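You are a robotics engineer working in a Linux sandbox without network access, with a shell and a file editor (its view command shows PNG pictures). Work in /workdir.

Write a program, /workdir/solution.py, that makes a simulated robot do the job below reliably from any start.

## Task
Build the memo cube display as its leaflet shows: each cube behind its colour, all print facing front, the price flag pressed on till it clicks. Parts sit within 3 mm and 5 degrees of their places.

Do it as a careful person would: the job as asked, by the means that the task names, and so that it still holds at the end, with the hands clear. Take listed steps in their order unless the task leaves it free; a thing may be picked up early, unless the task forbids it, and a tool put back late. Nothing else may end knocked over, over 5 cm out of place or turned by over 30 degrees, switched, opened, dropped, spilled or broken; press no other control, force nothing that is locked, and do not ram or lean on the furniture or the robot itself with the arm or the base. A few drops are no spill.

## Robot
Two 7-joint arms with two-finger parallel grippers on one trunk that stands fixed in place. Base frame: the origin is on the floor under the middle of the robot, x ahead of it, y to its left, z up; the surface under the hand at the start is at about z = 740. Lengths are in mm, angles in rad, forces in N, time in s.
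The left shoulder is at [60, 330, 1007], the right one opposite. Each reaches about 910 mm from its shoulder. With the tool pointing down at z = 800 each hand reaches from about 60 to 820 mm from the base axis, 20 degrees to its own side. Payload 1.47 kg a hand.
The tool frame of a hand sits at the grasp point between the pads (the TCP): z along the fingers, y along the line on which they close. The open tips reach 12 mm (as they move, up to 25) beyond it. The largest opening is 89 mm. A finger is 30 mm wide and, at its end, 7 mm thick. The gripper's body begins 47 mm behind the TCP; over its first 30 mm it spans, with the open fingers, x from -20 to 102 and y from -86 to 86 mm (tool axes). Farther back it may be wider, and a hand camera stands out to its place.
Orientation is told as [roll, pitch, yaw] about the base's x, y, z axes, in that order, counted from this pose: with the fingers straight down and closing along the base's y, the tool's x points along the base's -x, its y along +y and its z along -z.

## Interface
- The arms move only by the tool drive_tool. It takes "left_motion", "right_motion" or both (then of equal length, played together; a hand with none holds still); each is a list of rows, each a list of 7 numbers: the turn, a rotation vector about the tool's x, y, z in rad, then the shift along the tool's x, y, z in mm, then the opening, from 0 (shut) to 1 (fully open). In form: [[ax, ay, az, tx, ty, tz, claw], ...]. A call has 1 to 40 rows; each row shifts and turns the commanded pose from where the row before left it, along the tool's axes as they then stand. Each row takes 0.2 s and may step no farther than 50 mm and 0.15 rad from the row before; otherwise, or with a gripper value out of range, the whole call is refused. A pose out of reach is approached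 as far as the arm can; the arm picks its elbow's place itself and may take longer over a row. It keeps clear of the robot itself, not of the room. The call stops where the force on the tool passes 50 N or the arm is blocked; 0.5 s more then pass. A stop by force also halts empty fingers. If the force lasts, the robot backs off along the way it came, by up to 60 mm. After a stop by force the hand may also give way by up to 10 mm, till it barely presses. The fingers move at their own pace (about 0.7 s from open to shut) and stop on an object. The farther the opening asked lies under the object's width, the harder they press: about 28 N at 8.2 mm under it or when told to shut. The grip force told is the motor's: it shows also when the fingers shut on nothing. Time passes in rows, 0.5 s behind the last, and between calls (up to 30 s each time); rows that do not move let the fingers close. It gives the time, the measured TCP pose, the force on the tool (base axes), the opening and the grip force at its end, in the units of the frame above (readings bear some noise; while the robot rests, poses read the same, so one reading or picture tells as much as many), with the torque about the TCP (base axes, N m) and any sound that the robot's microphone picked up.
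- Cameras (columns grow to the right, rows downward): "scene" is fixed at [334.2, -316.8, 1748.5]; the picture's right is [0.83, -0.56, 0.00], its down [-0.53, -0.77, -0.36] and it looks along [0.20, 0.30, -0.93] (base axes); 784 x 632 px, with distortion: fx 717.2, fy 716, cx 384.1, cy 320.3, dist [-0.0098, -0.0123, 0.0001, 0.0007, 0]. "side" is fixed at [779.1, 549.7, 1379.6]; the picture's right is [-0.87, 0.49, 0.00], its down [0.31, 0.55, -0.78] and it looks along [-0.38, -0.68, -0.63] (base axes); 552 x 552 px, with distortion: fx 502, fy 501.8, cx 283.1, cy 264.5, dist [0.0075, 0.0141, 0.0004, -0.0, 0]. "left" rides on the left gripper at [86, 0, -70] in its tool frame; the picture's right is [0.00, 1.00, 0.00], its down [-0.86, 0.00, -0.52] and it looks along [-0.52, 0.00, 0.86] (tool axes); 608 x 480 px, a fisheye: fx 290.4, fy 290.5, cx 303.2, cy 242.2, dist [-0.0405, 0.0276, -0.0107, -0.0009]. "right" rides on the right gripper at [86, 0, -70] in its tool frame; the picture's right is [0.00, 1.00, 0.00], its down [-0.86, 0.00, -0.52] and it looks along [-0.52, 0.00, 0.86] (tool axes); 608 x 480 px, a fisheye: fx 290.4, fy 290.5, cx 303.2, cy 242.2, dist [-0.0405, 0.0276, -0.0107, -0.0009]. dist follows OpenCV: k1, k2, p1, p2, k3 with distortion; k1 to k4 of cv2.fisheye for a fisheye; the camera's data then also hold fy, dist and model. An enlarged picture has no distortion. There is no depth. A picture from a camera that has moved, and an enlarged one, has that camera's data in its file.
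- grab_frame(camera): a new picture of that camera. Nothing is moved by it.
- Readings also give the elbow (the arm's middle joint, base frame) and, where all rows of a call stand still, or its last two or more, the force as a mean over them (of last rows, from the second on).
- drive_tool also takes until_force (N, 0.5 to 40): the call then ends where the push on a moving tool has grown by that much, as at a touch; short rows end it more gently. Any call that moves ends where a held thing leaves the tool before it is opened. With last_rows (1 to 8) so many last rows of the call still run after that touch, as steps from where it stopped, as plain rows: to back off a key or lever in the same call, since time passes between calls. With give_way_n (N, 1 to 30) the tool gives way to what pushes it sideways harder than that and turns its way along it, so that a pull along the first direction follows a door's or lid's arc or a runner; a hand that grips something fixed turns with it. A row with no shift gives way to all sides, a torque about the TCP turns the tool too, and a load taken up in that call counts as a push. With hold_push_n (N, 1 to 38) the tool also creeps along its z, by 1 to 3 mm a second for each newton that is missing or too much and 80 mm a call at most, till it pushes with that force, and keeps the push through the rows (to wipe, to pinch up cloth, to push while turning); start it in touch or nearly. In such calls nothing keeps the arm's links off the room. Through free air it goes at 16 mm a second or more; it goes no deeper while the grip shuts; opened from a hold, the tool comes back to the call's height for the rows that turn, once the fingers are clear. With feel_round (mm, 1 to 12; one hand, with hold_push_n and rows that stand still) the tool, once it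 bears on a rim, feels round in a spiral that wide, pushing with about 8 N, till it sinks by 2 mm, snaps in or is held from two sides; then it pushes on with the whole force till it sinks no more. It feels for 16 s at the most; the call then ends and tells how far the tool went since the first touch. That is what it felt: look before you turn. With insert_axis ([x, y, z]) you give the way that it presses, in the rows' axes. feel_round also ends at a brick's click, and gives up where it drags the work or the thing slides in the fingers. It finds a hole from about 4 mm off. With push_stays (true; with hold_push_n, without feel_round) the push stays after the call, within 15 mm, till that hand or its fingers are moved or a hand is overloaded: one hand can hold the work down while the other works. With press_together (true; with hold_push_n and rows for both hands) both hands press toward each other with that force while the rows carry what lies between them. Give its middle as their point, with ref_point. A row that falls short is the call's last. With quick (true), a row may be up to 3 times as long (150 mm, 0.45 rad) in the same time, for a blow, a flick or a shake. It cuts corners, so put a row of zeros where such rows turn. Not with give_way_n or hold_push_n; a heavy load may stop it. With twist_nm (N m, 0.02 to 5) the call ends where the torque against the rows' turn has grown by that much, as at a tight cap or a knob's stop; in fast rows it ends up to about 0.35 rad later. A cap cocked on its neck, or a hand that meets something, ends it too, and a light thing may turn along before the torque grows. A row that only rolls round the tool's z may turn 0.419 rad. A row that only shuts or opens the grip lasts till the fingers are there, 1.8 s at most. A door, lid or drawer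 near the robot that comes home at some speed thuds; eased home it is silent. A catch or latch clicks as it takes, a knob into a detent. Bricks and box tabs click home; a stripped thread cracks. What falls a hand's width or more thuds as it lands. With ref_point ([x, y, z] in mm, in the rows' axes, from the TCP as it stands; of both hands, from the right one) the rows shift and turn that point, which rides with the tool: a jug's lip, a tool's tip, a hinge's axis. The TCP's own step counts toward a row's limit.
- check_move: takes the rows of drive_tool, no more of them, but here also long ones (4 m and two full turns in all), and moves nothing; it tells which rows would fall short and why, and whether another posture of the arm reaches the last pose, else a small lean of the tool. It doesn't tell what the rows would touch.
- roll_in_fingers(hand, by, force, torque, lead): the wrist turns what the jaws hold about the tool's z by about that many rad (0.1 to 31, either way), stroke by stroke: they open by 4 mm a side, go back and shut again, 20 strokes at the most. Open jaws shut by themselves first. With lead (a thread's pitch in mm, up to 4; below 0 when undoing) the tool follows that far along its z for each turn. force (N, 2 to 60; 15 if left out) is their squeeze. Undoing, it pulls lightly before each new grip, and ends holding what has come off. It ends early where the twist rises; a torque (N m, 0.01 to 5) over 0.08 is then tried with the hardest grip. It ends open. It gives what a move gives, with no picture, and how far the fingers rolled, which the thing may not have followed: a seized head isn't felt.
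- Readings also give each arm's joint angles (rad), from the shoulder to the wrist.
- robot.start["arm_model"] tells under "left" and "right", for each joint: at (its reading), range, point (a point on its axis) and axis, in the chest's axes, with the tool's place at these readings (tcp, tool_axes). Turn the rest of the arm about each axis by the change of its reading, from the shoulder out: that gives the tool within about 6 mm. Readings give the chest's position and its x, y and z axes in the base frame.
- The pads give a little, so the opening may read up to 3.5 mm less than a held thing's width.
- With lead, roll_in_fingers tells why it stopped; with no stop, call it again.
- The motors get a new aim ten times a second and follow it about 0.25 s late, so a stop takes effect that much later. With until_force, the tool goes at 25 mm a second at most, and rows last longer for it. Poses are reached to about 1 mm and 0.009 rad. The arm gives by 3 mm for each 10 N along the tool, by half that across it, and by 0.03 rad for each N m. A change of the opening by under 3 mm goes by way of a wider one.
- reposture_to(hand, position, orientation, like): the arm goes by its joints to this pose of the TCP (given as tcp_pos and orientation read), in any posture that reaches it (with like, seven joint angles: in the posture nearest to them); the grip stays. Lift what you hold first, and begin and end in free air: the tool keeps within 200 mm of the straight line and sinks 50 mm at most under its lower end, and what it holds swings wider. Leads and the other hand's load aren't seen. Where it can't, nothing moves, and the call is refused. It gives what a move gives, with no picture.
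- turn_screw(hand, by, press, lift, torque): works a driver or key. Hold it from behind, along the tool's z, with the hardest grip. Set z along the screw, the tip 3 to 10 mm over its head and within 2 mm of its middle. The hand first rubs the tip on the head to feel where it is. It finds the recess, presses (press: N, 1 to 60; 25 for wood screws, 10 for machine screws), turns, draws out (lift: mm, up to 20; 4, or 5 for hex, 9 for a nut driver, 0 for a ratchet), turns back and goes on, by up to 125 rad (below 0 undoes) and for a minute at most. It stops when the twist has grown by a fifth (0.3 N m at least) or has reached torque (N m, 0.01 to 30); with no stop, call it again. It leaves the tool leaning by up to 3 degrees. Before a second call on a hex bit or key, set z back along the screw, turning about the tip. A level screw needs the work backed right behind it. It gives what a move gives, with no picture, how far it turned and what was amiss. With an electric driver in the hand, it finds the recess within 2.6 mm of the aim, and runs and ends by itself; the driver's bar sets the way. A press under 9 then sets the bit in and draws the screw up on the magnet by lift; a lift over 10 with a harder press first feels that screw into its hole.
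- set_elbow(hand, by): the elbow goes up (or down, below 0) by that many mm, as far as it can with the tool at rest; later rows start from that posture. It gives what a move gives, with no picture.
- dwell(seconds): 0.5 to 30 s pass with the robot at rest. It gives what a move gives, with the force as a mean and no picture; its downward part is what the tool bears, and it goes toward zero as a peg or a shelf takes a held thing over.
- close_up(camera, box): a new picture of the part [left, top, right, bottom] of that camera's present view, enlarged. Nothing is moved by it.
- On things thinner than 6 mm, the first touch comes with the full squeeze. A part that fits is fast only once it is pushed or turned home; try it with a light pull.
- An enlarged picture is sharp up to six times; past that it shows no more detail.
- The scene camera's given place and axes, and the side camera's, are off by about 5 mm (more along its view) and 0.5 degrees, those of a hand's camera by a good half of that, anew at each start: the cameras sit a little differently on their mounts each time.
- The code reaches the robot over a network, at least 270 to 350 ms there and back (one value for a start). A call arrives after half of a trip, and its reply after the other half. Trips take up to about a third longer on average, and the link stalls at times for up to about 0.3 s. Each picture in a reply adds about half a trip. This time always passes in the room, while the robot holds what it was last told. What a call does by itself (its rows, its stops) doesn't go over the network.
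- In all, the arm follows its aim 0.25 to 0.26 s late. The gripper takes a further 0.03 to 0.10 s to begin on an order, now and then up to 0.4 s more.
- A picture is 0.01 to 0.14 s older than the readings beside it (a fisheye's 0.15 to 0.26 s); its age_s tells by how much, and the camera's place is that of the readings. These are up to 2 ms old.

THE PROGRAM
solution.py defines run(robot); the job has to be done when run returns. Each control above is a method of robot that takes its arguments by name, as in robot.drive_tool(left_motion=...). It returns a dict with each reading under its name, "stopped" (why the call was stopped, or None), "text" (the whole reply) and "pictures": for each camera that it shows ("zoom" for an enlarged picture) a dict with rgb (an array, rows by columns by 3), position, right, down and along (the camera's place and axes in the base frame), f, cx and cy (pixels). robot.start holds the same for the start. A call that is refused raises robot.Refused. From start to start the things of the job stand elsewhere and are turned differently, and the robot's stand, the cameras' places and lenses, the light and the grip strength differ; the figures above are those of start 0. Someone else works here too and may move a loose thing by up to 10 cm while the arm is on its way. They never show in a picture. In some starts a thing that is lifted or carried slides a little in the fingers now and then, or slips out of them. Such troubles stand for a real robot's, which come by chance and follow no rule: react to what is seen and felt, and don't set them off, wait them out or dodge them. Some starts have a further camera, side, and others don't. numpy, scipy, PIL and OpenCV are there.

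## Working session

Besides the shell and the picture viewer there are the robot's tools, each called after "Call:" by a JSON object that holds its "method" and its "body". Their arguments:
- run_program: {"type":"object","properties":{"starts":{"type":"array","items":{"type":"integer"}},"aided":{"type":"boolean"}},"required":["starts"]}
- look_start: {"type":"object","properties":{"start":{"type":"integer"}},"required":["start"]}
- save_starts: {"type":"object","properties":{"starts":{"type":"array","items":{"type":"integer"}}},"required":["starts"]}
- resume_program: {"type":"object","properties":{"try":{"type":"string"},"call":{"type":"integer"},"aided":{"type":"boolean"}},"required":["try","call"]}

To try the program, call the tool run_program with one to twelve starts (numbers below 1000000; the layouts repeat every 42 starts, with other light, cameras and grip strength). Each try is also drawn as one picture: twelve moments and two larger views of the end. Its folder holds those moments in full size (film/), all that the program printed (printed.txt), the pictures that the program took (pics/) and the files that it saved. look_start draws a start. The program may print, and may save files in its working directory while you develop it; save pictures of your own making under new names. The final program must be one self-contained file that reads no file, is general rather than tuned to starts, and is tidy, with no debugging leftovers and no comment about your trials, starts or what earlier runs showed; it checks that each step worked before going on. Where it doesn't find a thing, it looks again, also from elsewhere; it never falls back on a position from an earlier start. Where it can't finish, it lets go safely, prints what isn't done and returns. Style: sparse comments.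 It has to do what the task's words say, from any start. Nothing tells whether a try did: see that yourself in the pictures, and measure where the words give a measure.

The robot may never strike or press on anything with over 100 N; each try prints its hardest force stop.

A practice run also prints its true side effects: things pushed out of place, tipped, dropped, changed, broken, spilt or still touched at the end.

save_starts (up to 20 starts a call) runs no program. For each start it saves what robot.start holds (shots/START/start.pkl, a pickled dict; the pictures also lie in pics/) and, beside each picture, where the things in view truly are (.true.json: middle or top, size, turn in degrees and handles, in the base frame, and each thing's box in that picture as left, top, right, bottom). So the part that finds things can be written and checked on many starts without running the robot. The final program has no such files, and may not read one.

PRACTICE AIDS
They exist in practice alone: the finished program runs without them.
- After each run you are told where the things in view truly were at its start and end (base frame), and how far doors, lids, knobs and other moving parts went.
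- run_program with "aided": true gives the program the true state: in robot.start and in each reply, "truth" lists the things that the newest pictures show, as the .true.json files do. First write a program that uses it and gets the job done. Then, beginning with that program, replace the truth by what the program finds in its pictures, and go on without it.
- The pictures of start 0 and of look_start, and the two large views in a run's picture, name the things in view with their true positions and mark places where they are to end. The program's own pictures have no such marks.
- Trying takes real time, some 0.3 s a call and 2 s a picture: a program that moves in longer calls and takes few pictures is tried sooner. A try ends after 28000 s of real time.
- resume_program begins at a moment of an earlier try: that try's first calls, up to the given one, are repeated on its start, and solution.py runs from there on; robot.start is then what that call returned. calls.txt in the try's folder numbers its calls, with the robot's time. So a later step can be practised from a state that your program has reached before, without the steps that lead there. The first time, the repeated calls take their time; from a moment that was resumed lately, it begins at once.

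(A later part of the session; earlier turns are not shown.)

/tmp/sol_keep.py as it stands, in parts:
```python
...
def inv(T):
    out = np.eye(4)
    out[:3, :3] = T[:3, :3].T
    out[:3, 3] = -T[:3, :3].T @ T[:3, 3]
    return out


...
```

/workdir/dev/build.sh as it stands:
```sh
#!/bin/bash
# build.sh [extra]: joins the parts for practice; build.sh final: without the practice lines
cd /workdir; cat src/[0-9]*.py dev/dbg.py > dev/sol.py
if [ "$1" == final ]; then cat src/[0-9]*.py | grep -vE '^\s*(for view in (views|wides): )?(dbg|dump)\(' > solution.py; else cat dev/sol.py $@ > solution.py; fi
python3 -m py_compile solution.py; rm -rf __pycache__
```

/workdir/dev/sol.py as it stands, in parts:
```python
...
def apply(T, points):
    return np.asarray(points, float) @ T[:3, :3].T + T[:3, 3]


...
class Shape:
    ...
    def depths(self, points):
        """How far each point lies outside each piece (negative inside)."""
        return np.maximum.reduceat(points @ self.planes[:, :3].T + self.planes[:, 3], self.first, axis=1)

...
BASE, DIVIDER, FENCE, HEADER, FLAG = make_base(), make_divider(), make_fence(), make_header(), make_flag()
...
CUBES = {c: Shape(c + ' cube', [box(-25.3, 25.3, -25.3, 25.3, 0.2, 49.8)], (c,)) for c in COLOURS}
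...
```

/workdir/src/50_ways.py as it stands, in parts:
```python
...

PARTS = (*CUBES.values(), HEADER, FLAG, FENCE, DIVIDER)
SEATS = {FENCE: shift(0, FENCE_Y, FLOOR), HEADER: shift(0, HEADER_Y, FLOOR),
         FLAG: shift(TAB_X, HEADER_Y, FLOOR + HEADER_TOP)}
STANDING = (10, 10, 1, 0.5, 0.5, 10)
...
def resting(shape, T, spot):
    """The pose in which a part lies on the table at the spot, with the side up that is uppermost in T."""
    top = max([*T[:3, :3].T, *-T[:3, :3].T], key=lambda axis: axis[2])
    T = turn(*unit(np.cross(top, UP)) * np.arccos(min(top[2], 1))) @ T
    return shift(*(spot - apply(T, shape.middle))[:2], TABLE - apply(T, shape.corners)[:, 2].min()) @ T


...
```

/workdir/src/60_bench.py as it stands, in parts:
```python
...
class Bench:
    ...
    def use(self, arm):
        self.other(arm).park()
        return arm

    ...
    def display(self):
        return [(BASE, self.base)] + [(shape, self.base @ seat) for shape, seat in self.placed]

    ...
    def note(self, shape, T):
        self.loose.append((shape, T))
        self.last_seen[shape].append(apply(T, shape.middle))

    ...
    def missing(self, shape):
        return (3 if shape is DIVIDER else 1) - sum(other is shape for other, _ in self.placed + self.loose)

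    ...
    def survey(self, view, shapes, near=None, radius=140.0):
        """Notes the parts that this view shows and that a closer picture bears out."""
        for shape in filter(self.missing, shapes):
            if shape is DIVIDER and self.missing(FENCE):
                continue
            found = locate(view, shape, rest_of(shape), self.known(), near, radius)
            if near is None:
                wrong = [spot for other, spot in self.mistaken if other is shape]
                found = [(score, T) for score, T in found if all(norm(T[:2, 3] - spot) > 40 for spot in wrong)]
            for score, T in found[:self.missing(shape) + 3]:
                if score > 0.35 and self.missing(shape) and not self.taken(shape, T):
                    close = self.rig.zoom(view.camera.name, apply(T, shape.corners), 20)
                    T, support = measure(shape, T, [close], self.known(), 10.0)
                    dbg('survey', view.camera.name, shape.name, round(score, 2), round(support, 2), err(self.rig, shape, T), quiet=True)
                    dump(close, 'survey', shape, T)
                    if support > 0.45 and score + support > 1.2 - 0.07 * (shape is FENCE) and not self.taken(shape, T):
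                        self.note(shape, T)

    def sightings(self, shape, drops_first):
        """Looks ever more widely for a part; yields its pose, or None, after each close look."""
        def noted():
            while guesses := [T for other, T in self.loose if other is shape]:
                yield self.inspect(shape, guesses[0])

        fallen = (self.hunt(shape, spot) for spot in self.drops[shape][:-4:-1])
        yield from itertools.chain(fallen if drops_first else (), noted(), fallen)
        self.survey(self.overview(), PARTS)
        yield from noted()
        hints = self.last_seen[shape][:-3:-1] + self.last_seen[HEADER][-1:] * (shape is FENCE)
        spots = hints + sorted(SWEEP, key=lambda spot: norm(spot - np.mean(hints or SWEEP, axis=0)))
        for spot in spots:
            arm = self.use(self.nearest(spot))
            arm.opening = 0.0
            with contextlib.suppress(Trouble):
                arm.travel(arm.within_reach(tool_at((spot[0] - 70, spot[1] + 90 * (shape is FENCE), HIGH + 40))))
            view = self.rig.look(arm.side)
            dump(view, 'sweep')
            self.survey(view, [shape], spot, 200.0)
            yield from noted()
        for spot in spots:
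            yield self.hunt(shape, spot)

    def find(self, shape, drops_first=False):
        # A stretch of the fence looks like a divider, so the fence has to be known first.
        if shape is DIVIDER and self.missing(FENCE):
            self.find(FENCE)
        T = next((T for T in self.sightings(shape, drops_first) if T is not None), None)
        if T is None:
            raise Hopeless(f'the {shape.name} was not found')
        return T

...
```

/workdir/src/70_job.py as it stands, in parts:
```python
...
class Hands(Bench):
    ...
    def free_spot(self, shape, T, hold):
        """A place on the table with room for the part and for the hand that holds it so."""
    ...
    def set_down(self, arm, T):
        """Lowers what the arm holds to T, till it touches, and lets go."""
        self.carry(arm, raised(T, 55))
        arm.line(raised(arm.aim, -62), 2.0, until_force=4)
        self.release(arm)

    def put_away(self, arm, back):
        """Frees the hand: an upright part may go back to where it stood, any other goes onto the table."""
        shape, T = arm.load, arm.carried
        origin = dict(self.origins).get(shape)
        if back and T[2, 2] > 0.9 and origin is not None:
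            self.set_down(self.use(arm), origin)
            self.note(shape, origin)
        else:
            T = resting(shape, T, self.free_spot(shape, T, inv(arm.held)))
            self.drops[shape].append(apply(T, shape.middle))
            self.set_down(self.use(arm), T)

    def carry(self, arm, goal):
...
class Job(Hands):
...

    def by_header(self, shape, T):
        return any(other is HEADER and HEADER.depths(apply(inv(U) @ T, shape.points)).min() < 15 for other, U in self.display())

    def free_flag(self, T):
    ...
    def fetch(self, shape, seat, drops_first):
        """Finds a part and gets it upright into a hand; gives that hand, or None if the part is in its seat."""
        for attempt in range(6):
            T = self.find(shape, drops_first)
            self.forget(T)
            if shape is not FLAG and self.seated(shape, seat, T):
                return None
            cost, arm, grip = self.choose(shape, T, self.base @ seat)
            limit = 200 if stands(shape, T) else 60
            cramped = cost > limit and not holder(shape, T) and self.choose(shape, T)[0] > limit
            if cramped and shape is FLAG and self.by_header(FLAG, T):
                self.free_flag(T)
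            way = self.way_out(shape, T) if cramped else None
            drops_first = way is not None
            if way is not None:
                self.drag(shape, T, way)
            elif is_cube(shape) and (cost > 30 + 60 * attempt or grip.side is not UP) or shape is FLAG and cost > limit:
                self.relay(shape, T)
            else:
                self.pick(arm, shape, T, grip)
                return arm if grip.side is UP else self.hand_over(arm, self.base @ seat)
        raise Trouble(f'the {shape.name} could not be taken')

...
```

```bash
cd /workdir && python3 - <<'E'
def sub(f, a, b):
    s = open(f).read(); assert s.count(a) == 1, (f, a, s.count(a)); open(f, 'w').write(s.replace(a, b))
B, J, W = 'src/60_bench.py', 'src/70_job.py', 'src/50_ways.py'
sub(B, """            if shape is DIVIDER and self.missing(FENCE):
                continue
            found =""", """            if shape is DIVIDER and any(map(self.missing, BOARDS)):
                continue
            found =""")
sub(B, """        # A stretch of the fence looks like a divider, so the fence has to be known first.
        if shape is DIVIDER and self.missing(FENCE):
            self.find(FENCE)
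""", """        # The boards have to be known first: they stand in the hand's way, and a stretch of one looks like a divider.
        if shape is DIVIDER:
            for board in filter(self.missing, BOARDS):
                self.find(board)
""")
sub(B, "1.2 - 0.07 * (shape is FENCE) and", "(1.13 if shape in BOARDS else 1.2) and")
sub(B, """        hints = self.last_seen[shape][:-3:-1] + self.last_seen[HEADER][-1:] * (shape is FENCE)
""", """        hints = self.last_seen[shape][:-3:-1]
        if shape in BOARDS:
            hints += self.last_seen[FENCE if shape is HEADER else HEADER][-1:]
""")
sub(W, """PARTS = (*CUBES.values(), HEADER, FLAG, FENCE, DIVIDER)
""", """PARTS = (*CUBES.values(), HEADER, FLAG, FENCE, DIVIDER)
BOARDS = (HEADER, FENCE)
""")
sub(J, """    def by_header(self, shape, T):
        return any(other is HEADER and HEADER.depths(apply(inv(U) @ T, shape.points)).min() < 15 for other, U in self.display())
""", """    def gap_to_header(self, points):
        gaps = [HEADER.depths(apply(inv(T), points)).min() for shape, T in self.display() if shape is HEADER]
        return min(gaps, default=np.inf)
""")
sub(J, "self.by_header(FLAG, T):", "self.gap_to_header(apply(T, FLAG.points)) < 15 + 20 * attempt:")
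E
F='^\[[0-9]+\] +(at |settle|elbow|unwound|survey|peck|neighbour|flips|facing|audit|sound|click|base |label|options)'; grep -vE "$F" runs/037_start157/log.txt | awk '/DROPPED flag/{p=1} p' | cut -c1-130 | head -70; echo; grep -vE "$F" runs/037_start194/log.txt | grep -B22 "divider could not" | cut -c1-120
```

```text
[428] DROPPED flag [443.  -7. 929.]
[428] TROUBLE the flag was let go
[431] ==== flag 798
[438] hunt flag err [-4.6, 2.0, 13.6] 76 tilt 86 42.0
[444] hunted 0.96 err [-0.1, -0.1, 0.7] 1 tilt 86 85.0
[447] check 0.58 [ 0.32  3.54 -0.  ] [ 0.15 -0.01 -0.07]
[453] check 0.83 [ 0.05 -0.2  -0.02] [-0.01  0.01  0.09]
[454] grip 3.1 24.8 [-0.7 -4.1  1.3] [ 0.13 -0.9   0.39] [0.37 0.04 0.16]
[456] carry 829
[460] ==== flag 879
[466] hunt flag err [-1.0, 0.1, -0.6] -1 tilt 100 97.0
[474] hunted 0.89 err [-1.0, 0.1, -0.5] -0 tilt 100 100.0
[475] way out ((1.7220630133945511), array([19.13, 46.19,  0.  ]))
[475] drag 3.1 [470.  70. 772.]
[479] dragged [489. 115. 764.] [ 0.3 -1.7  1.1] 
[486] hunt flag err [0.1, -0.9, 0.6] 0 tilt 100 100.0
[492] hunted 0.92 err [-0.4, -0.6, -0.4] -0 tilt 100 99.0
[493] way out ((1.7219895080951824), array([-46.19,  19.13,   0.  ]))
[493] drag 6.2 [464.  71. 773.]
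[497] dragged [420.  90. 774.] [1.9 0.2 4.4] 
[504] hunt flag err [-0.2, -0.7, -0.2] -1 tilt 100 100.0
[510] hunted 0.92 err [-0.7, -0.4, -0.3] -1 tilt 100 99.0
[513] check 0.99 [-0.02 -0.5   0.57] [-0.11  0.06 -0.22]
[519] check 0.98 [-0.34  0.05  0.66] [ 0.06  0.09 -0.15]
[520] grip 31.9 27.5 [-0.5 -0.4 -0.3] [ 0.11  0.79 -0.3 ] [ 0.13 -0.03  0.42]
[523] through left [ 0.33  0.03 -0.08  2.38  1.76  1.4  -0.85] [ 120.1  315.7 1296.6]
[524] through left [ 0.31  0.03 -0.06  2.37  1.75  1.4   0.72] [ 120.1  315.7 1296.6]
[529] shown 0.96 [-0.42 -0.43  0.86] [-1.54  0.37  0.08] err [-0.1, -0.1, -0.0] 0 tilt 1
[531] check 0.99 [-0.01 -0.03 -0.14] [-0.07 -0.    0.05]
[536] check 0.98 [0.35 0.   0.07] [ 0.18 -0.    0.66]
[537] grip 2.5 24.3 [-0.5  0.6  0.9] [ 0.73 -0.11  0.15] [-0.07  0.27 -0.06]
[542] through left [ 0.14 -0.25  0.15  2.03  0.03  1.36  0.28] [  37.8  324.1 1303.6]
[543] carry 899
[547] UNSEATED the header board had to come out for the flag
[550] ==== header 1115
[557] inspect header 0.09 err [-2.0, -63.6, 49.4] -178 tilt 90
[617] hunt header err [-1.8, -0.0, -0.2] -0 tilt 90 90.0
[623] hunted 0.83 err [-2.1, -10.2, 0.8] 180 tilt 90 91.0
[624] way out ((15.024310827353817), array([-84.85,  84.85,   0.  ]))
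[624] drag 3.6 [ 724. -240.  786.]
[628] dragged [ 642. -155.  776.] [ 0.5 -0.1  5. ] 
[636] hunt header err [-1.6, -0.5, -1.8] 0 tilt 99 99.0
[642] hunted 0.87 err [-0.3, -0.7, -0.3] -0 tilt 99 99.0
[645] check 0.99 [-0.55 -0.07  0.17] [0.02 0.02 0.09]
[650] touched [-0.72  1.11 -3.46] [ 0.11 -0.07 -0.13] [ 0.1 -0.8  0.5]
[652] check 1.0 [-0.22 -0.    0.32] [ 0.01 -0.01  0.06]
[653] grip 8.0 0.0 [0.5 1.  0. ] [-1.85  1.48 -3.74] [ 0.11 -0.07 -0.13]
[654] TROUBLE the header is not in the fingers
[657] ==== header 1398
[664] hunt header err [-1.2, -1.0, -2.5] -0 tilt 99 98.0
[670] hunted 0.79 err [-0.4, -0.6, -0.4] -0 tilt 99 99.0
[673] check 0.99 [-0.81 -0.02  0.16] [ 0.01  0.01 -0.04]
[677] touched [ 0.12 -0.48 -3.36] [0.07 0.11 0.26] [-0.3 -0.8 -0.4]
[679] check 1.0 [ 0.08 -0.12  0.21] [-0.02 -0.01  0.  ]
[680] grip 7.7 0.4 [1.4 0.7 1.5] [ 0.06 -0.17 -3.36] [ 0.18 -0.01  0.26]
[681] TROUBLE the header is not in the fingers
[684] ==== header 1467
[691] hunt header err [-1.4, -0.1, -3.0] 0 tilt 99 98.0
[697] hunted 0.84 err [-0.2, -0.8, -0.1] -0 tilt 99 99.0
[698] way out ((12.474993111062117), array([-110.87,  -45.92,    0.  ]))
[698] drag 0.4 [ 657. -166.  779.]
[702] dragged [ 548. -206.  767.] [ 1.8 -0.2  5.5] 
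[710] hunt header err [-0.5, 0.3, -1.1] 1 tilt 90 90.0
[716] hunted 0.88 err [0.0, 0.1, 0.8] -0 tilt 90 90.0
[719] check 0.99 [-0.67 -0.22  0.17] [0.03 0.08 0.01]
[723] touched [ 0.33 -0.81  1.03] [0.23 0.03 0.06] [ 0.7 -0.5 -0.4]
[725] check 1.0 [-0.23  0.21  0.03] [ 0.03 -0.06  0.01]
[726] grip 20.2 28.0 [ 0.4 -1.1  1.2] [-0.97 -0.71  0.53] [-0.06  0.26  0.07]
[729] through right [ 0.98  0.04 -0.75  2.38  1.76  1.44 -0.85] [ 115.9 -309.2 1297.4]
[730] through right [ 0.92  0.04 -0.68  2.38  1.76  1.44  0.72] [ 117.9 -305.8 1297.7]

[183] drag 2.2 [600.  30. 773.]
[187] dragged [566.  64. 764.] [ 0.6 -2.2  5. ] 
[196] hunt divider err [-0.5, 0.7, -1.8] -90 tilt 90 91.0
[204] hunted 0.86 err [-0.0, -0.0, 0.1] -90 tilt 90 90.0
[205] way out ((8.260207672052733), array([-35.36,  35.36,   0.  ]))
[205] drag 2.4 [596.  32. 773.]
[209] dragged [560.  67. 764.] [ 0.7 -0.3  1.5] 
[218] hunt divider err [0.4, 0.6, -3.0] -92 tilt 91 89.0
[225] hunted 0.88 err [-0.2, 0.4, -0.7] -95 tilt 91 90.0
[226] way out ((7.233817135663405), array([-19.13,  46.19,   0.  ]))
[226] drag 1.3 [590.  36. 772.]
[230] dragged [573.  81. 764.] [ 1.2 -1.2  4.3] 
[239] hunt divider err [-0.4, 0.9, -1.2] -91 tilt 90 97.0
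[246] hunted 0.9 err [0.1, 0.7, 0.7] -90 tilt 90 90.0
[247] way out ((7.081701103481252), array([  0., 120.,   0.]))
[247] drag 0.9 [590.  40. 772.]
[251] dragged [589. 160. 764.] [ 0.4 -2.2  3.1] 
[260] hunt divider err [0.5, 0.7, 1.0] 31 tilt 90 95.0
[266] hunted 0.9 err [0.3, 0.9, 1.0] 33 tilt 90 89.0
[267] way out ((6.94387931435778), array([  0., 120.,   0.]))
[268] drag 0.9 [591.  42. 768.]
[273] dragged [593. 159. 767.] [-0.7 -1.3  2.6] 
[274] TROUBLE the divider could not be taken
```

```bash
cd /workdir && python3 - <<'E'
def sub(f, a, b):
    s = open(f).read(); assert s.count(a) == 1, (f, a, s.count(a)); open(f, 'w').write(s.replace(a, b))
B, J, W = 'src/60_bench.py', 'src/70_job.py', 'src/50_ways.py'
sub(J, """        origin = dict(self.origins).get(shape)
        if back and T[2, 2] > 0.9 and origin is not None:
            self.set_down(self.use(arm), origin)
            self.note(shape, origin)
        else:
            T = resting(shape, T, self.free_spot(shape, T, inv(arm.held)))
            self.drops[shape].append(apply(T, shape.middle))
            self.set_down(self.use(arm), T)
""", """        origin = dict(self.origins).get(shape)
        back = back and T[2, 2] > 0.9 and origin is not None
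        T = origin if back else resting(shape, T, self.free_spot(shape, T, inv(arm.held)))
        self.drops[shape].append(apply(T, shape.middle))
        self.set_down(self.use(arm), T)
        if back:
            self.note(shape, T)
""")
E
dev/build.sh final; cp solution.py out/final_038.py; wc -l solution.py; python3 -m pyflakes solution.py 2>&1 | head; grep -n "dbg\|dump\|err(" solution.py; awk 'length>130' solution.py | wc -l; python3 - <<'E'
import ast,collections
src=open('/workdir/solution.py').read(); t=ast.parse(src)
for f in ast.walk(t):
    if isinstance(f,ast.FunctionDef):
        st=collections.Counter(n.id for n in ast.walk(f) if isinstance(n,ast.Name) and isinstance(n.ctx,ast.Store))
        ld={n.id for n in ast.walk(f) if isinstance(n,ast.Name) and isinstance(n.ctx,ast.Load)}
        un=[k for k in list(st)+[a.arg for a in f.args.args] if k not in ld and k not in('_','self')]
        if un: print(f.name,un)
import re
for n in ast.walk(t):
    if isinstance(n,(ast.FunctionDef,ast.ClassDef)) and len(re.findall(r'\b'+n.name+r'\b',src))<2: print('unused',n.name)
E
```

```text
2054 solution.py
python3.13: No module named pyflakes
0
unused run
```

Call:
{"method": "run_program", "body": {"starts": [197,198,199,200,201,202,203,204,205,206,207,208]}}

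```text
start 197: the program ran to its end; ended at 752 s after 407 calls; force stops 0; side effects: none; picture: runs/038_start197/film.png
truly, at the start (base frame, mm): display base middle [608.0, 5.0, 757.0], turned -89.0 degrees; divider middle [746.0, -39.0, 762.0], turned -103.0 degrees; divider middle [737.0, -78.0, 762.0], turned -103.0 degrees; divider middle [728.0, -117.0, 762.0], turned -103.0 degrees; front fence middle [616.0, -285.0, 758.0], turned -168.0 degrees; header board middle [626.0, -330.0, 808.0], turned -168.0 degrees; memo cube middle [734.0, 231.0, 765.0], turned -99.0 degrees; memo cube middle [720.0, 151.0, 765.0], turned -100.0 degrees; memo cube middle [630.0, 295.0, 765.0], turned -16.0 degrees; memo cube middle [478.0, 131.0, 765.0], turned -68.0 degrees; price flag middle [497.0, -144.0, 772.0], turned -69.0 degrees; marker cap middle [555.0, 370.0, 756.0], turned -90.0 degrees; marker cap middle [555.0, 430.0, 756.0], turned -90.0 degrees; nib holder middle [625.0, 370.0, 766.0], turned -90.0 degrees; nib holder middle [625.0, 430.0, 766.0], turned -90.0 degrees; marker cap middle [555.0, 490.0, 756.0], turned -90.0 degrees
truly, at the end (base frame, mm): display base middle [608.0, 5.0, 757.0], turned -89.0 degrees; divider middle [597.0, 5.0, 764.0], turned -88.0 degrees; divider middle [596.0, 61.0, 764.0], turned -89.0 degrees; divider middle [598.0, -50.0, 764.0], turned -89.0 degrees; front fence middle [570.0, 5.0, 763.0], turned -89.0 degrees; header board middle [650.0, 7.0, 813.0], turned -89.0 degrees; memo cube middle [597.0, 89.0, 776.0], turned -89.0 degrees; memo cube middle [598.0, 33.0, 776.0], turned -89.0 degrees; memo cube middle [599.0, -23.0, 776.0], turned -89.0 degrees; memo cube middle [600.0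, -78.0, 776.0], turned -89.0 degrees; price flag middle [652.0, -58.0, 898.0], turned -88.0 degrees; marker cap middle [555.0, 490.0, 756.0], turned -90.0 degrees; marker cap middle [555.0, 430.0, 756.0], turned -90.0 degrees; marker cap middle [555.0, 370.0, 756.0], turned -90.0 degrees

start 198: the program ran to its end; ended at 837 s after 461 calls; force stops 1, the hardest at 50 N; side effects: none; picture: runs/038_start198/film.png
truly, at the start (base frame, mm): display base middle [528.0, -72.0, 757.0], turned -168.0 degrees; divider middle [711.0, -36.0, 762.0], turned -82.0 degrees; divider middle [716.0, -76.0, 762.0], turned -82.0 degrees; divider middle [722.0, -116.0, 762.0], turned -82.0 degrees; front fence middle [564.0, -301.0, 758.0], turned 158.0 degrees; header board middle [547.0, -343.0, 808.0], turned 158.0 degrees; memo cube middle [726.0, 215.0, 765.0], turned 72.0 degrees; memo cube middle [675.0, 58.0, 765.0], turned -95.0 degrees; memo cube middle [448.0, 152.0, 765.0], turned -54.0 degrees; memo cube middle [608.0, 139.0, 765.0], turned -91.0 degrees; price flag middle [641.0, -226.0, 772.0], turned -2.0 degrees; marker cap middle [555.0, 320.0, 756.0], turned -90.0 degrees; board holder middle [555.0, -323.0, 749.0], turned 158.0 degrees; nib holder middle [625.0, 320.0, 766.0], turned -90.0 degrees; marker cap middle [555.0, 380.0, 756.0], turned -90.0 degrees; nib holder middle [625.0, 380.0, 766.0], turned -90.0 degrees
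truly, at the end (base frame, mm): display base middle [526.0, -71.0, 757.0], turned -168.0 degrees; divider middle [469.0, -72.0, 764.0], turned -168.0 degrees; divider middle [578.0, -48.0, 764.0], turned -168.0 degrees; divider middle [523.0, -60.0, 764.0], turned -168.0 degrees; front fence middle [518.0, -34.0, 763.0], turned -168.0 degrees; header board middle [535.0, -113.0, 813.0], turned -168.0 degrees; memo cube middle [606.0, -44.0, 776.0], turned -168.0 degrees; memo cube middle [551.0, -56.0, 776.0], turned -168.0 degrees; memo cube middle [497.0, -68.0, 776.0], turned -168.0 degrees; memo cube middle [442.0, -79.0, 776.0], turned -168.0 degrees; price flag middle [471.0, -127.0, 898.0], turned -168.0 degrees; marker cap middle [555.0, 440.0, 756.0], turned -90.0 degrees; marker cap middle [555.0, 380.0, 756.0], turned -90.0 degrees; marker block middle [590.0, 600.0, 757.0], turned -90.0 degrees
the right hand met something
the fence rests on a wall

start 199: the program ran to its end; ended at 781 s after 436 calls; force stops 0; side effects: none; picture: runs/038_start199/film.png
truly, at the start (base frame, mm): display base middle [439.0, -34.0, 757.0], turned 11.0 degrees; divider middle [648.0, 23.0, 762.0], turned -72.0 degrees; divider middle [660.0, -15.0, 762.0], turned -72.0 degrees; divider middle [673.0, -53.0, 762.0], turned -72.0 degrees; front fence middle [783.0, -252.0, 758.0], turned 171.0 degrees; header board middle [776.0, -297.0, 808.0], turned 171.0 degrees; memo cube middle [712.0, 239.0, 765.0], turned -65.0 degrees; memo cube middle [695.0, 110.0, 765.0], turned -71.0 degrees; memo cube middle [472.0, 130.0, 765.0], turned -106.0 degrees; memo cube middle [564.0, 117.0, 765.0], turned 8.0 degrees; price flag middle [615.0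, -256.0, 772.0], turned 140.0 degrees; marker cap middle [555.0, 320.0, 756.0], turned -90.0 degrees; divider holder middle [660.0, -15.0, 748.0], turned -72.0 degrees; nib holder middle [625.0, 320.0, 766.0], turned -90.0 degrees; marker cap middle [555.0, 380.0, 756.0], turned -90.0 degrees; ink cartridge middle [715.0, 335.0, 803.0], turned -90.0 degrees
truly, at the end (base frame, mm): display base middle [439.0, -34.0, 757.0], turned 11.0 degrees; divider middle [441.0, -45.0, 764.0], turned 11.0 degrees; divider middle [387.0, -56.0, 764.0], turned 11.0 degrees; divider middle [496.0, -35.0, 764.0], turned 11.0 degrees; front fence middle [447.0, -72.0, 763.0], turned 11.0 degrees; header board middle [431.0, 7.0, 813.0], turned 11.0 degrees; memo cube middle [360.0, -60.0, 776.0], turned 11.0 degrees; memo cube middle [413.0, -50.0, 776.0], turned 11.0 degrees; memo cube middle [467.0, -38.0, 776.0], turned 11.0 degrees; memo cube middle [524.0, -29.0, 776.0], turned 11.0 degrees; price flag middle [495.0, 20.0, 898.0], turned 11.0 degrees; marker cap middle [555.0, 440.0, 756.0], turned -90.0 degrees; marker cap middle [555.0, 380.0, 756.0], turned -90.0 degrees; marker block middle [590.0, 600.0, 757.0], turned -90.0 degrees

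start 200: the program ran to its end; ended at 807 s after 435 calls; force stops 0; side effects: none; picture: runs/038_start200/film.png
truly, at the start (base frame, mm): display base middle [410.0, -41.0, 757.0], turned -165.0 degrees; divider middle [640.0, 68.0, 762.0], turned -116.0 degrees; divider middle [623.0, 31.0, 762.0], turned -116.0 degrees; divider middle [606.0, -5.0, 762.0], turned -116.0 degrees; front fence middle [576.0, -323.0, 758.0], turned -180.0 degrees; header board middle [576.0, -369.0, 808.0], turned -180.0 degrees; memo cube middle [611.0, 260.0, 765.0], turned -98.0 degrees; memo cube middle [696.0, 167.0, 765.0], turned -19.0 degrees; memo cube middle [381.0, 117.0, 765.0], turned -49.0 degrees; memo cube middle [542.0, 170.0, 765.0], turned -30.0 degrees; price flag middle [575.0, -181.0, 772.0], turned -69.0 degrees; board holder middle [576.0, -347.0, 749.0], turned -180.0 degrees; marker cap middle [505.0, 320.0, 756.0], turned -90.0 degrees; divider holder middle [622.0, 32.0, 748.0], turned -116.0 degrees; nib holder middle [575.0, 320.0, 766.0], turned -90.0 degrees; marker cap middle [505.0, 380.0, 756.0], turned -90.0 degrees
truly, at the end (base frame, mm): display base middle [410.0, -41.0, 757.0], turned -165.0 degrees; divider middle [353.0, -44.0, 764.0], turned -165.0 degrees; divider middle [461.0, -15.0, 764.0], turned -165.0 degrees; divider middle [407.0, -29.0, 764.0], turned -165.0 degrees; front fence middle [400.0, -4.0, 763.0], turned -165.0 degrees; header board middle [422.0, -82.0, 813.0], turned -165.0 degrees; memo cube middle [489.0, -9.0, 776.0], turned -165.0 degrees; memo cube middle [435.0, -24.0, 776.0], turned -165.0 degrees; memo cube middle [380.0, -39.0, 776.0], turned -165.0 degrees; memo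 cube middle [327.0, -54.0, 776.0], turned -165.0 degrees; price flag middle [359.0, -99.0, 898.0], turned -165.0 degrees; marker cap middle [505.0, 440.0, 756.0], turned -90.0 degrees; marker cap middle [505.0, 380.0, 756.0], turned -90.0 degrees; marker block middle [540.0, 600.0, 757.0], turned -90.0 degrees; nib holder middle [575.0, 440.0, 766.0], turned -90.0 degrees; marker cap middle [505.0, 320.0, 756.0], turned -90.0 degrees
the right hand met something

start 201: the program ran to its end; ended at 976 s after 483 calls; force stops 0; side effects: none; picture: runs/038_start201/film.png
truly, at the start (base frame, mm): display base middle [439.0, -104.0, 757.0], turned 11.0 degrees; divider middle [670.0, -17.0, 762.0], turned -75.0 degrees; divider middle [680.0, -56.0, 762.0], turned -75.0 degrees; divider middle [690.0, -95.0, 762.0], turned -75.0 degrees; front fence middle [705.0, -296.0, 758.0], turned -155.0 degrees; header board middle [725.0, -337.0, 808.0], turned -155.0 degrees; memo cube middle [662.0, 253.0, 765.0], turned -78.0 degrees; memo cube middle [542.0, 57.0, 765.0], turned -96.0 degrees; memo cube middle [618.0, 154.0, 765.0], turned -99.0 degrees; memo cube middle [426.0, 43.0, 765.0], turned -89.0 degrees; price flag middle [633.0, -167.0, 772.0], turned -57.0 degrees; board holder middle [716.0, -318.0, 749.0], turned -155.0 degrees; divider holder middle [679.0, -56.0, 748.0], turned -75.0 degrees; marker cap middle [505.0, 320.0, 756.0], turned -90.0 degrees; nib holder middle [575.0, 320.0, 766.0], turned -90.0 degrees; marker cap middle [505.0, 380.0, 756.0], turned -90.0 degrees
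truly, at the end (base frame, mm): display base middle [439.0, -104.0, 757.0], turned 11.0 degrees; divider middle [387.0, -125.0, 764.0], turned 11.0 degrees; divider middle [496.0, -105.0, 764.0], turned 10.0 degrees; divider middle [442.0, -115.0, 764.0], turned 11.0 degrees; front fence middle [446.0, -141.0, 763.0], turned 11.0 degrees; header board middle [431.0, -62.0, 813.0], turned 11.0 degrees; memo cube middle [361.0, -129.0, 776.0], turned 11.0 degrees; memo cube middle [415.0, -118.0, 776.0], turned 11.0 degrees; memo cube middle [468.0, -108.0, 776.0], turned 11.0 degrees; memo cube middle [523.0, -98.0, 776.0], turned 11.0 degrees; price flag middle [495.0, -50.0, 898.0], turned 11.0 degrees; marker cap middle [505.0, 440.0, 756.0], turned -90.0 degrees; marker cap middle [505.0, 380.0, 756.0], turned -90.0 degrees; marker block middle [540.0, 600.0, 757.0], turned -90.0 degrees; nib holder middle [575.0, 440.0, 766.0], turned -90.0 degrees; marker cap middle [505.0, 320.0, 756.0], turned -90.0 degrees
the blue cube slipped out of the fingers
the left hand met something

start 202: the program ran to its end; ended at 828 s after 453 calls; force stops 0; side effects: none; picture: runs/038_start202/film.png
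truly, at the start (base frame, mm): display base middle [510.0, -24.0, 757.0], turned 174.0 degrees; divider middle [724.0, -75.0, 762.0], turned -110.0 degrees; divider middle [710.0, -113.0, 762.0], turned -110.0 degrees; divider middle [697.0, -151.0, 762.0], turned -110.0 degrees; front fence middle [550.0, -339.0, 758.0], turned -172.0 degrees; header board middle [557.0, -384.0, 808.0], turned -172.0 degrees; memo cube middle [753.0, 235.0, 765.0], turned -89.0 degrees; memo cube middle [737.0, 59.0, 765.0], turned -5.0 degrees; memo cube middle [599.0, 256.0, 765.0], turned -48.0 degrees; memo cube middle [455.0, 112.0, 765.0], turned -67.0 degrees; price flag middle [606.0, -160.0, 772.0], turned 92.0 degrees; marker cap middle [555.0, 320.0, 756.0], turned -90.0 degrees; nib holder middle [625.0, 320.0, 766.0], turned -90.0 degrees; marker cap middle [555.0, 380.0, 756.0], turned -90.0 degrees; nib holder middle [625.0, 380.0, 766.0], turned -90.0 degrees; ink cartridge middle [715.0, 335.0, 803.0], turned -90.0 degrees
truly, at the end (base frame, mm): display base middle [510.0, -24.0, 757.0], turned 175.0 degrees; divider middle [511.0, -12.0, 764.0], turned 174.0 degrees; divider middle [567.0, -17.0, 764.0], turned 174.0 degrees; divider middle [456.0, -7.0, 764.0], turned 174.0 degrees; front fence middle [513.0, 14.0, 763.0], turned 175.0 degrees; header board middle [506.0, -65.0, 813.0], turned 175.0 degrees; memo cube middle [594.0, -21.0, 776.0], turned 175.0 degrees; memo cube middle [539.0, -16.0, 776.0], turned 174.0 degrees; memo cube middle [484.0, -12.0, 776.0], turned 174.0 degrees; memo cube middle [429.0, -6.0, 776.0], turned 174.0 degrees; price flag middle [442.0, -59.0, 898.0], turned 174.0 degrees; marker cap middle [555.0, 440.0, 756.0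], turned -90.0 degrees; marker cap middle [555.0, 380.0, 756.0], turned -90.0 degrees; marker block middle [590.0, 600.0, 757.0], turned -90.0 degrees; board holder middle [554.0, -362.0, 749.0], turned -172.0 degrees
the blue cube has moved

start 203: the program ran to its end; ended at 784 s after 422 calls; force stops 0; side effects: none; picture: runs/038_start203/film.png
truly, at the start (base frame, mm): display base middle [487.0, -20.0, 757.0], turned -5.0 degrees; divider middle [637.0, -124.0, 762.0], turned -94.0 degrees; divider middle [635.0, -164.0, 762.0], turned -94.0 degrees; divider middle [632.0, -204.0, 762.0], turned -94.0 degrees; front fence middle [558.0, -312.0, 758.0], turned 159.0 degrees; header board middle [542.0, -354.0, 808.0], turned 159.0 degrees; memo cube middle [644.0, 234.0, 765.0], turned -71.0 degrees; memo cube middle [667.0, 128.0, 765.0], turned -37.0 degrees; memo cube middle [425.0, 130.0, 765.0], turned -75.0 degrees; memo cube middle [529.0, 121.0, 765.0], turned -59.0 degrees; price flag middle [418.0, -169.0, 772.0], turned -95.0 degrees; board holder middle [549.0, -334.0, 749.0], turned 159.0 degrees; marker cap middle [505.0, 320.0, 756.0], turned -90.0 degrees; divider holder middle [634.0, -164.0, 748.0], turned -94.0 degrees; nib holder middle [575.0, 320.0, 766.0], turned -90.0 degrees; marker cap middle [505.0, 380.0, 756.0], turned -90.0 degrees
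truly, at the end (base frame, mm): display base middle [487.0, -20.0, 757.0], turned -5.0 degrees; divider middle [430.0, -26.0, 764.0], turned -5.0 degrees; divider middle [485.0, -31.0, 764.0], turned -5.0 degrees; divider middle [541.0, -37.0, 764.0], turned -5.0 degrees; front fence middle [483.0, -58.0, 763.0], turned -5.0 degrees; header board middle [491.0, 23.0, 813.0], turned -5.0 degrees; memo cube middle [403.0, -22.0, 776.0], turned -5.0 degrees; memo cube middle [457.0, -28.0, 776.0], turned -5.0 degrees; memo cube middle [514.0, -34.0, 776.0], turned -5.0 degrees; memo cube middle [569.0, -37.0, 776.0], turned -5.0 degrees; price flag middle [555.0, 17.0, 898.0], turned -6.0 degrees; marker cap middle [505.0, 440.0, 756.0], turned -90.0 degrees; marker cap middle [505.0, 380.0, 756.0], turned -90.0 degrees; marker block middle [540.0, 600.0, 757.0], turned -90.0 degrees; nib holder middle [575.0, 440.0, 766.0], turned -90.0 degrees; marker cap middle [505.0, 320.0, 756.0], turned -90.0 degrees

start 204: the program ran to its end; ended at 738 s after 416 calls; force stops 0; side effects: none; picture: runs/038_start204/film.png
truly, at the start (base frame, mm): display base middle [453.0, 44.0, 757.0], turned -51.0 degrees; divider middle [733.0, 87.0, 762.0], turned -114.0 degrees; divider middle [716.0, 50.0, 762.0], turned -114.0 degrees; divider middle [700.0, 14.0, 762.0], turned -114.0 degrees; front fence middle [595.0, -230.0, 758.0], turned -164.0 degrees; header board middle [607.0, -274.0, 808.0], turned -164.0 degrees; memo cube middle [736.0, 300.0, 765.0], turned -126.0 degrees; memo cube middle [640.0, 174.0, 765.0], turned -141.0 degrees; memo cube middle [464.0, 237.0, 765.0], turned -51.0 degrees; memo cube middle [633.0, 267.0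, 765.0], turned -84.0 degrees; price flag middle [642.0, -83.0, 772.0], turned -133.0 degrees; board holder middle [601.0, -253.0, 749.0], turned -164.0 degrees; marker cap middle [555.0, 420.0, 756.0], turned -90.0 degrees; marker cap middle [555.0, 480.0, 756.0], turned -90.0 degrees; nib holder middle [625.0, 420.0, 766.0], turned -90.0 degrees; divider holder middle [716.0, 50.0, 748.0], turned -114.0 degrees
truly, at the end (base frame, mm): display base middle [453.0, 44.0, 757.0], turned -51.0 degrees; divider middle [444.0, 37.0, 764.0], turned -51.0 degrees; divider middle [409.0, 80.0, 764.0], turned -51.0 degrees; divider middle [479.0, -6.0, 764.0], turned -51.0 degrees; front fence middle [423.0, 20.0, 763.0], turned -51.0 degrees; header board middle [485.0, 71.0, 813.0], turned -51.0 degrees; memo cube middle [393.0, 103.0, 776.0], turned -51.0 degrees; memo cube middle [427.0, 60.0, 776.0], turned -51.0 degrees; memo cube middle [463.0, 16.0, 776.0], turned -51.0 degrees; memo cube middle [498.0, -27.0, 776.0], turned -51.0 degrees; price flag middle [526.0, 21.0, 898.0], turned -51.0 degrees; marker cap middle [555.0, 540.0, 756.0], turned -90.0 degrees; marker cap middle [555.0, 480.0, 756.0], turned -90.0 degrees; marker cap middle [555.0, 420.0, 756.0], turned -90.0 degrees

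start 205: the program ran to its end; ended at 1714 s after 833 calls; force stops 0; side effects: none; picture: runs/038_start205/film.png
truly, at the start (base frame, mm): display base middle [488.0, -96.0, 757.0], turned -74.0 degrees; divider middle [647.0, -3.0, 762.0], turned -66.0 degrees; divider middle [664.0, -39.0, 762.0], turned -66.0 degrees; divider middle [680.0, -75.0, 762.0], turned -66.0 degrees; front fence middle [712.0, -282.0, 758.0], turned 175.0 degrees; header board middle [708.0, -327.0, 808.0], turned 175.0 degrees; memo cube middle [728.0, 88.0, 765.0], turned -99.0 degrees; memo cube middle [648.0, 77.0, 765.0], turned -109.0 degrees; memo cube middle [486.0, 191.0, 765.0], turned -92.0 degrees; memo cube middle [457.0, 94.0, 765.0], turned 38.0 degrees; price flag middle [685.0, -156.0, 772.0], turned -104.0 degrees; marker cap middle [555.0, 270.0, 756.0], turned -90.0 degrees; nib holder middle [625.0, 270.0, 766.0], turned -90.0 degrees; marker cap middle [555.0, 330.0, 756.0], turned -90.0 degrees; nib holder middle [625.0, 330.0, 766.0], turned -90.0 degrees; ink cartridge middle [715.0, 285.0, 803.0], turned -90.0 degrees
truly, at the end (base frame, mm): display base middle [488.0, -96.0, 757.0], turned -74.0 degrees; divider middle [461.0, -45.0, 764.0], turned -74.0 degrees; divider middle [477.0, -99.0, 764.0], turned -74.0 degrees; divider middle [493.0, -152.0, 764.0], turned -74.0 degrees; front fence middle [452.0, -107.0, 763.0], turned -74.0 degrees; header board middle [528.0, -84.0, 813.0], turned -74.0 degrees; memo cube middle [455.0, -19.0, 776.0], turned -74.0 degrees; memo cube middle [470.0, -73.0, 776.0], turned -74.0 degrees; memo cube middle [485.0, -126.0, 776.0], turned -74.0 degrees; memo cube middle [501.0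, -179.0, 776.0], turned -74.0 degrees; price flag middle [547.0, -146.0, 898.0], turned -74.0 degrees; marker cap middle [555.0, 390.0, 756.0], turned -90.0 degrees; marker block middle [590.0, 550.0, 757.0], turned -90.0 degrees; marker cap middle [555.0, 330.0, 756.0], turned -90.0 degrees
the fence slipped out of the fingers
the fence faces the wrong way
the base is not where it was
the divider has left its seat
the yellow cube has moved
the base is not where it was
the right hand met something
the right hand met something
the right hand met something
the header is put back
the header slipped out of the fingers

start 206: the program ran to its end; ended at 891 s after 465 calls; force stops 0; side effects: none; picture: runs/038_start206/film.png
truly, at the start (base frame, mm): display base middle [552.0, -165.0, 757.0], turned 86.0 degrees; divider middle [669.0, -158.0, 762.0], turned -84.0 degrees; divider middle [673.0, -197.0, 762.0], turned -84.0 degrees; divider middle [677.0, -237.0, 762.0], turned -84.0 degrees; front fence middle [549.0, -422.0, 758.0], turned -151.0 degrees; header board middle [571.0, -462.0, 808.0], turned -151.0 degrees; memo cube middle [784.0, 74.0, 765.0], turned -116.0 degrees; memo cube middle [666.0, -2.0, 765.0], turned -61.0 degrees; memo cube middle [462.0, 52.0, 765.0], turned -148.0 degrees; memo cube middle [540.0, 28.0, 765.0], turned -91.0 degrees; price flag middle [436.0, -226.0, 772.0], turned 136.0 degrees; marker cap middle [555.0, 220.0, 756.0], turned -90.0 degrees; nib holder middle [625.0, 220.0, 766.0], turned -90.0 degrees; marker cap middle [555.0, 280.0, 756.0], turned -90.0 degrees; nib holder middle [625.0, 280.0, 766.0], turned -90.0 degrees; ink cartridge middle [715.0, 235.0, 803.0], turned -90.0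 degrees
truly, at the end (base frame, mm): display base middle [552.0, -165.0, 757.0], turned 86.0 degrees; divider middle [560.0, -221.0, 764.0], turned 86.0 degrees; divider middle [564.0, -165.0, 764.0], turned 86.0 degrees; divider middle [567.0, -110.0, 764.0], turned 86.0 degrees; front fence middle [590.0, -167.0, 763.0], turned 86.0 degrees; header board middle [510.0, -162.0, 813.0], turned 86.0 degrees; memo cube middle [556.0, -249.0, 776.0], turned 86.0 degrees; memo cube middle [560.0, -193.0, 776.0], turned 86.0 degrees; memo cube middle [564.0, -137.0, 776.0], turned 86.0 degrees; memo cube middle [567.0, -82.0, 776.0], turned 86.0 degrees; price flag middle [514.0, -97.0, 898.0], turned 86.0 degrees; board holder middle [560.0, -443.0, 749.0], turned -151.0 degrees; marker block middle [590.0, 500.0, 757.0], turned -90.0 degrees; brown mailer right front ear middle [84.0, 712.0, 741.0], turned to -0.0 degrees (shut 90.0, open 0.0); marker cap middle [555.0, 340.0, 756.0], turned -90.0 degrees
truly, parts that move: brown mailer right front ear turns from 90 (shut) to 0 (open) degrees: -0 at the start, -0 to -0 on the way, -0 at the end
the right hand met something

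start 207: the program ran to its end; ended at 1065 s after 539 calls; force stops 0; side effects: none; picture: runs/038_start207/film.png
truly, at the start (base frame, mm): display base middle [435.0, -45.0, 757.0], turned -75.0 degrees; divider middle [688.0, 36.0, 762.0], turned -84.0 degrees; divider middle [692.0, -4.0, 762.0], turned -84.0 degrees; divider middle [696.0, -44.0, 762.0], turned -84.0 degrees; front fence middle [581.0, -291.0, 758.0], turned -175.0 degrees; header board middle [585.0, -337.0, 808.0], turned -175.0 degrees; memo cube middle [684.0, 306.0, 765.0], turned 109.0 degrees; memo cube middle [599.0, 94.0, 765.0], turned -16.0 degrees; memo cube middle [427.0, 241.0, 765.0], turned 152.0 degrees; memo cube middle [565.0, 230.0, 765.0], turned -104.0 degrees; price flag middle [618.0, -62.0, 772.0], turned 69.0 degrees; marker cap middle [555.0, 370.0, 756.0], turned -90.0 degrees; nib holder middle [625.0, 370.0, 766.0], turned -90.0 degrees; ink cartridge middle [715.0, 385.0, 803.0], turned -90.0 degrees; marker cap middle [555.0, 430.0, 756.0], turned -90.0 degrees; nib holder middle [625.0, 430.0, 766.0], turned -90.0 degrees
truly, at the end (base frame, mm): display base middle [435.0, -45.0, 757.0], turned -75.0 degrees; divider middle [424.0, -48.0, 764.0], turned -75.0 degrees; divider middle [409.0, 6.0, 764.0], turned -75.0 degrees; divider middle [438.0, -102.0, 764.0], turned -75.0 degrees; front fence middle [398.0, -55.0, 763.0], turned -75.0 degrees; header board middle [476.0, -34.0, 813.0], turned -75.0 degrees; memo cube middle [404.0, 33.0, 776.0], turned -75.0 degrees; memo cube middle [418.0, -21.0, 776.0], turned -75.0 degrees; memo cube middle [433.0, -74.0, 776.0], turned -75.0 degrees; memo cube middle [447.0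, -128.0, 776.0], turned -76.0 degrees; price flag middle [493.0, -97.0, 898.0], turned -75.0 degrees; marker cap middle [555.0, 490.0, 756.0], turned -90.0 degrees; marker cap middle [555.0, 430.0, 756.0], turned -90.0 degrees; marker cap middle [555.0, 370.0, 756.0], turned -90.0 degrees
the divider slipped out of the fingers
the divider slipped out of the fingers
the blue cube has moved
the green cube slipped out of the fingers
the pink cube slipped out of the fingers

start 208: the program ran to its end; ended at 1549 s after 1056 calls; force stops 0; side effects: cube header is still touched; picture: runs/038_start208/film.png
truly, at the start (base frame, mm): display base middle [526.0, -13.0, 757.0], turned -6.0 degrees; divider middle [730.0, -15.0, 762.0], turned -98.0 degrees; divider middle [725.0, -54.0, 762.0], turned -98.0 degrees; divider middle [719.0, -94.0, 762.0], turned -98.0 degrees; front fence middle [774.0, -285.0, 758.0], turned 148.0 degrees; header board middle [750.0, -324.0, 808.0], turned 148.0 degrees; memo cube middle [661.0, 221.0, 765.0], turned -111.0 degrees; memo cube middle [728.0, 68.0, 765.0], turned -93.0 degrees; memo cube middle [519.0, 210.0, 765.0], turned 88.0 degrees; memo cube middle [456.0, 110.0, 765.0], turned -61.0 degrees; price flag middle [628.0, -148.0, 772.0], turned -83.0 degrees; marker cap middle [555.0, 320.0, 756.0], turned -90.0 degrees; marker cap middle [555.0, 380.0, 756.0], turned -90.0 degrees; nib holder middle [625.0, 320.0, 766.0], turned -90.0 degrees; nib holder middle [625.0, 380.0, 766.0], turned -90.0 degrees; marker cap middle [555.0, 440.0, 756.0], turned -90.0 degrees
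truly, at the end (base frame, mm): display base middle [526.0, -13.0, 757.0], turned -6.0 degrees; divider middle [581.0, -30.0, 764.0], turned -5.0 degrees; divider middle [470.0, -19.0, 764.0], turned -6.0 degrees; divider middle [525.0, -25.0, 764.0], turned -6.0 degrees; front fence middle [523.0, -51.0, 763.0], turned -6.0 degrees; header board middle [212.0, -475.0, 1045.0], turned 21.0 degrees; memo cube middle [442.0, -16.0, 776.0], turned -6.0 degrees; memo cube middle [497.0, -19.0, 776.0], turned -6.0 degrees; memo cube middle [552.0, -26.0, 776.0], turned -6.0 degrees; memo cube middle [608.0, -31.0, 776.0], turned -6.0 degrees; price flag middle [628.0, -148.0, 772.0], turned -83.0 degrees; marker cap middle [555.0, 320.0, 756.0], turned -90.0 degrees; ink cartridge middle [715.0, 335.0, 803.0], turned -90.0 degrees; nib holder middle [625.0, 320.0, 766.0], turned -90.0 degrees; marker cap middle [555.0, 380.0, 756.0], turned -90.0 degrees; ink cartridge middle [715.0, 380.0, 803.0], turned -90.0 degrees
the yellow cube has moved
the blue cube slipped out of the fingers
the header slipped out of the fingers
the left hand did not get to [ 300.  520. 1080.]
the left hand did not get to [ 300.  520. 1080.]
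the left hand did not get to [ 300.  520. 1080.]
the left hand did not get to [ 300.  520. 1080.]
the left hand did not get to [ 300.  520. 1080.]
the left hand did not get to [ 300.  520. 1080.]
the left hand did not get to [ 300.  520. 1080.]
the left hand did not get to [ 300.  520. 1080.]
drive_tool was refused: row 1 steps farther than a row can; nothing moved
Not finished: the header is not in place. Not fitted: header, flag.
```

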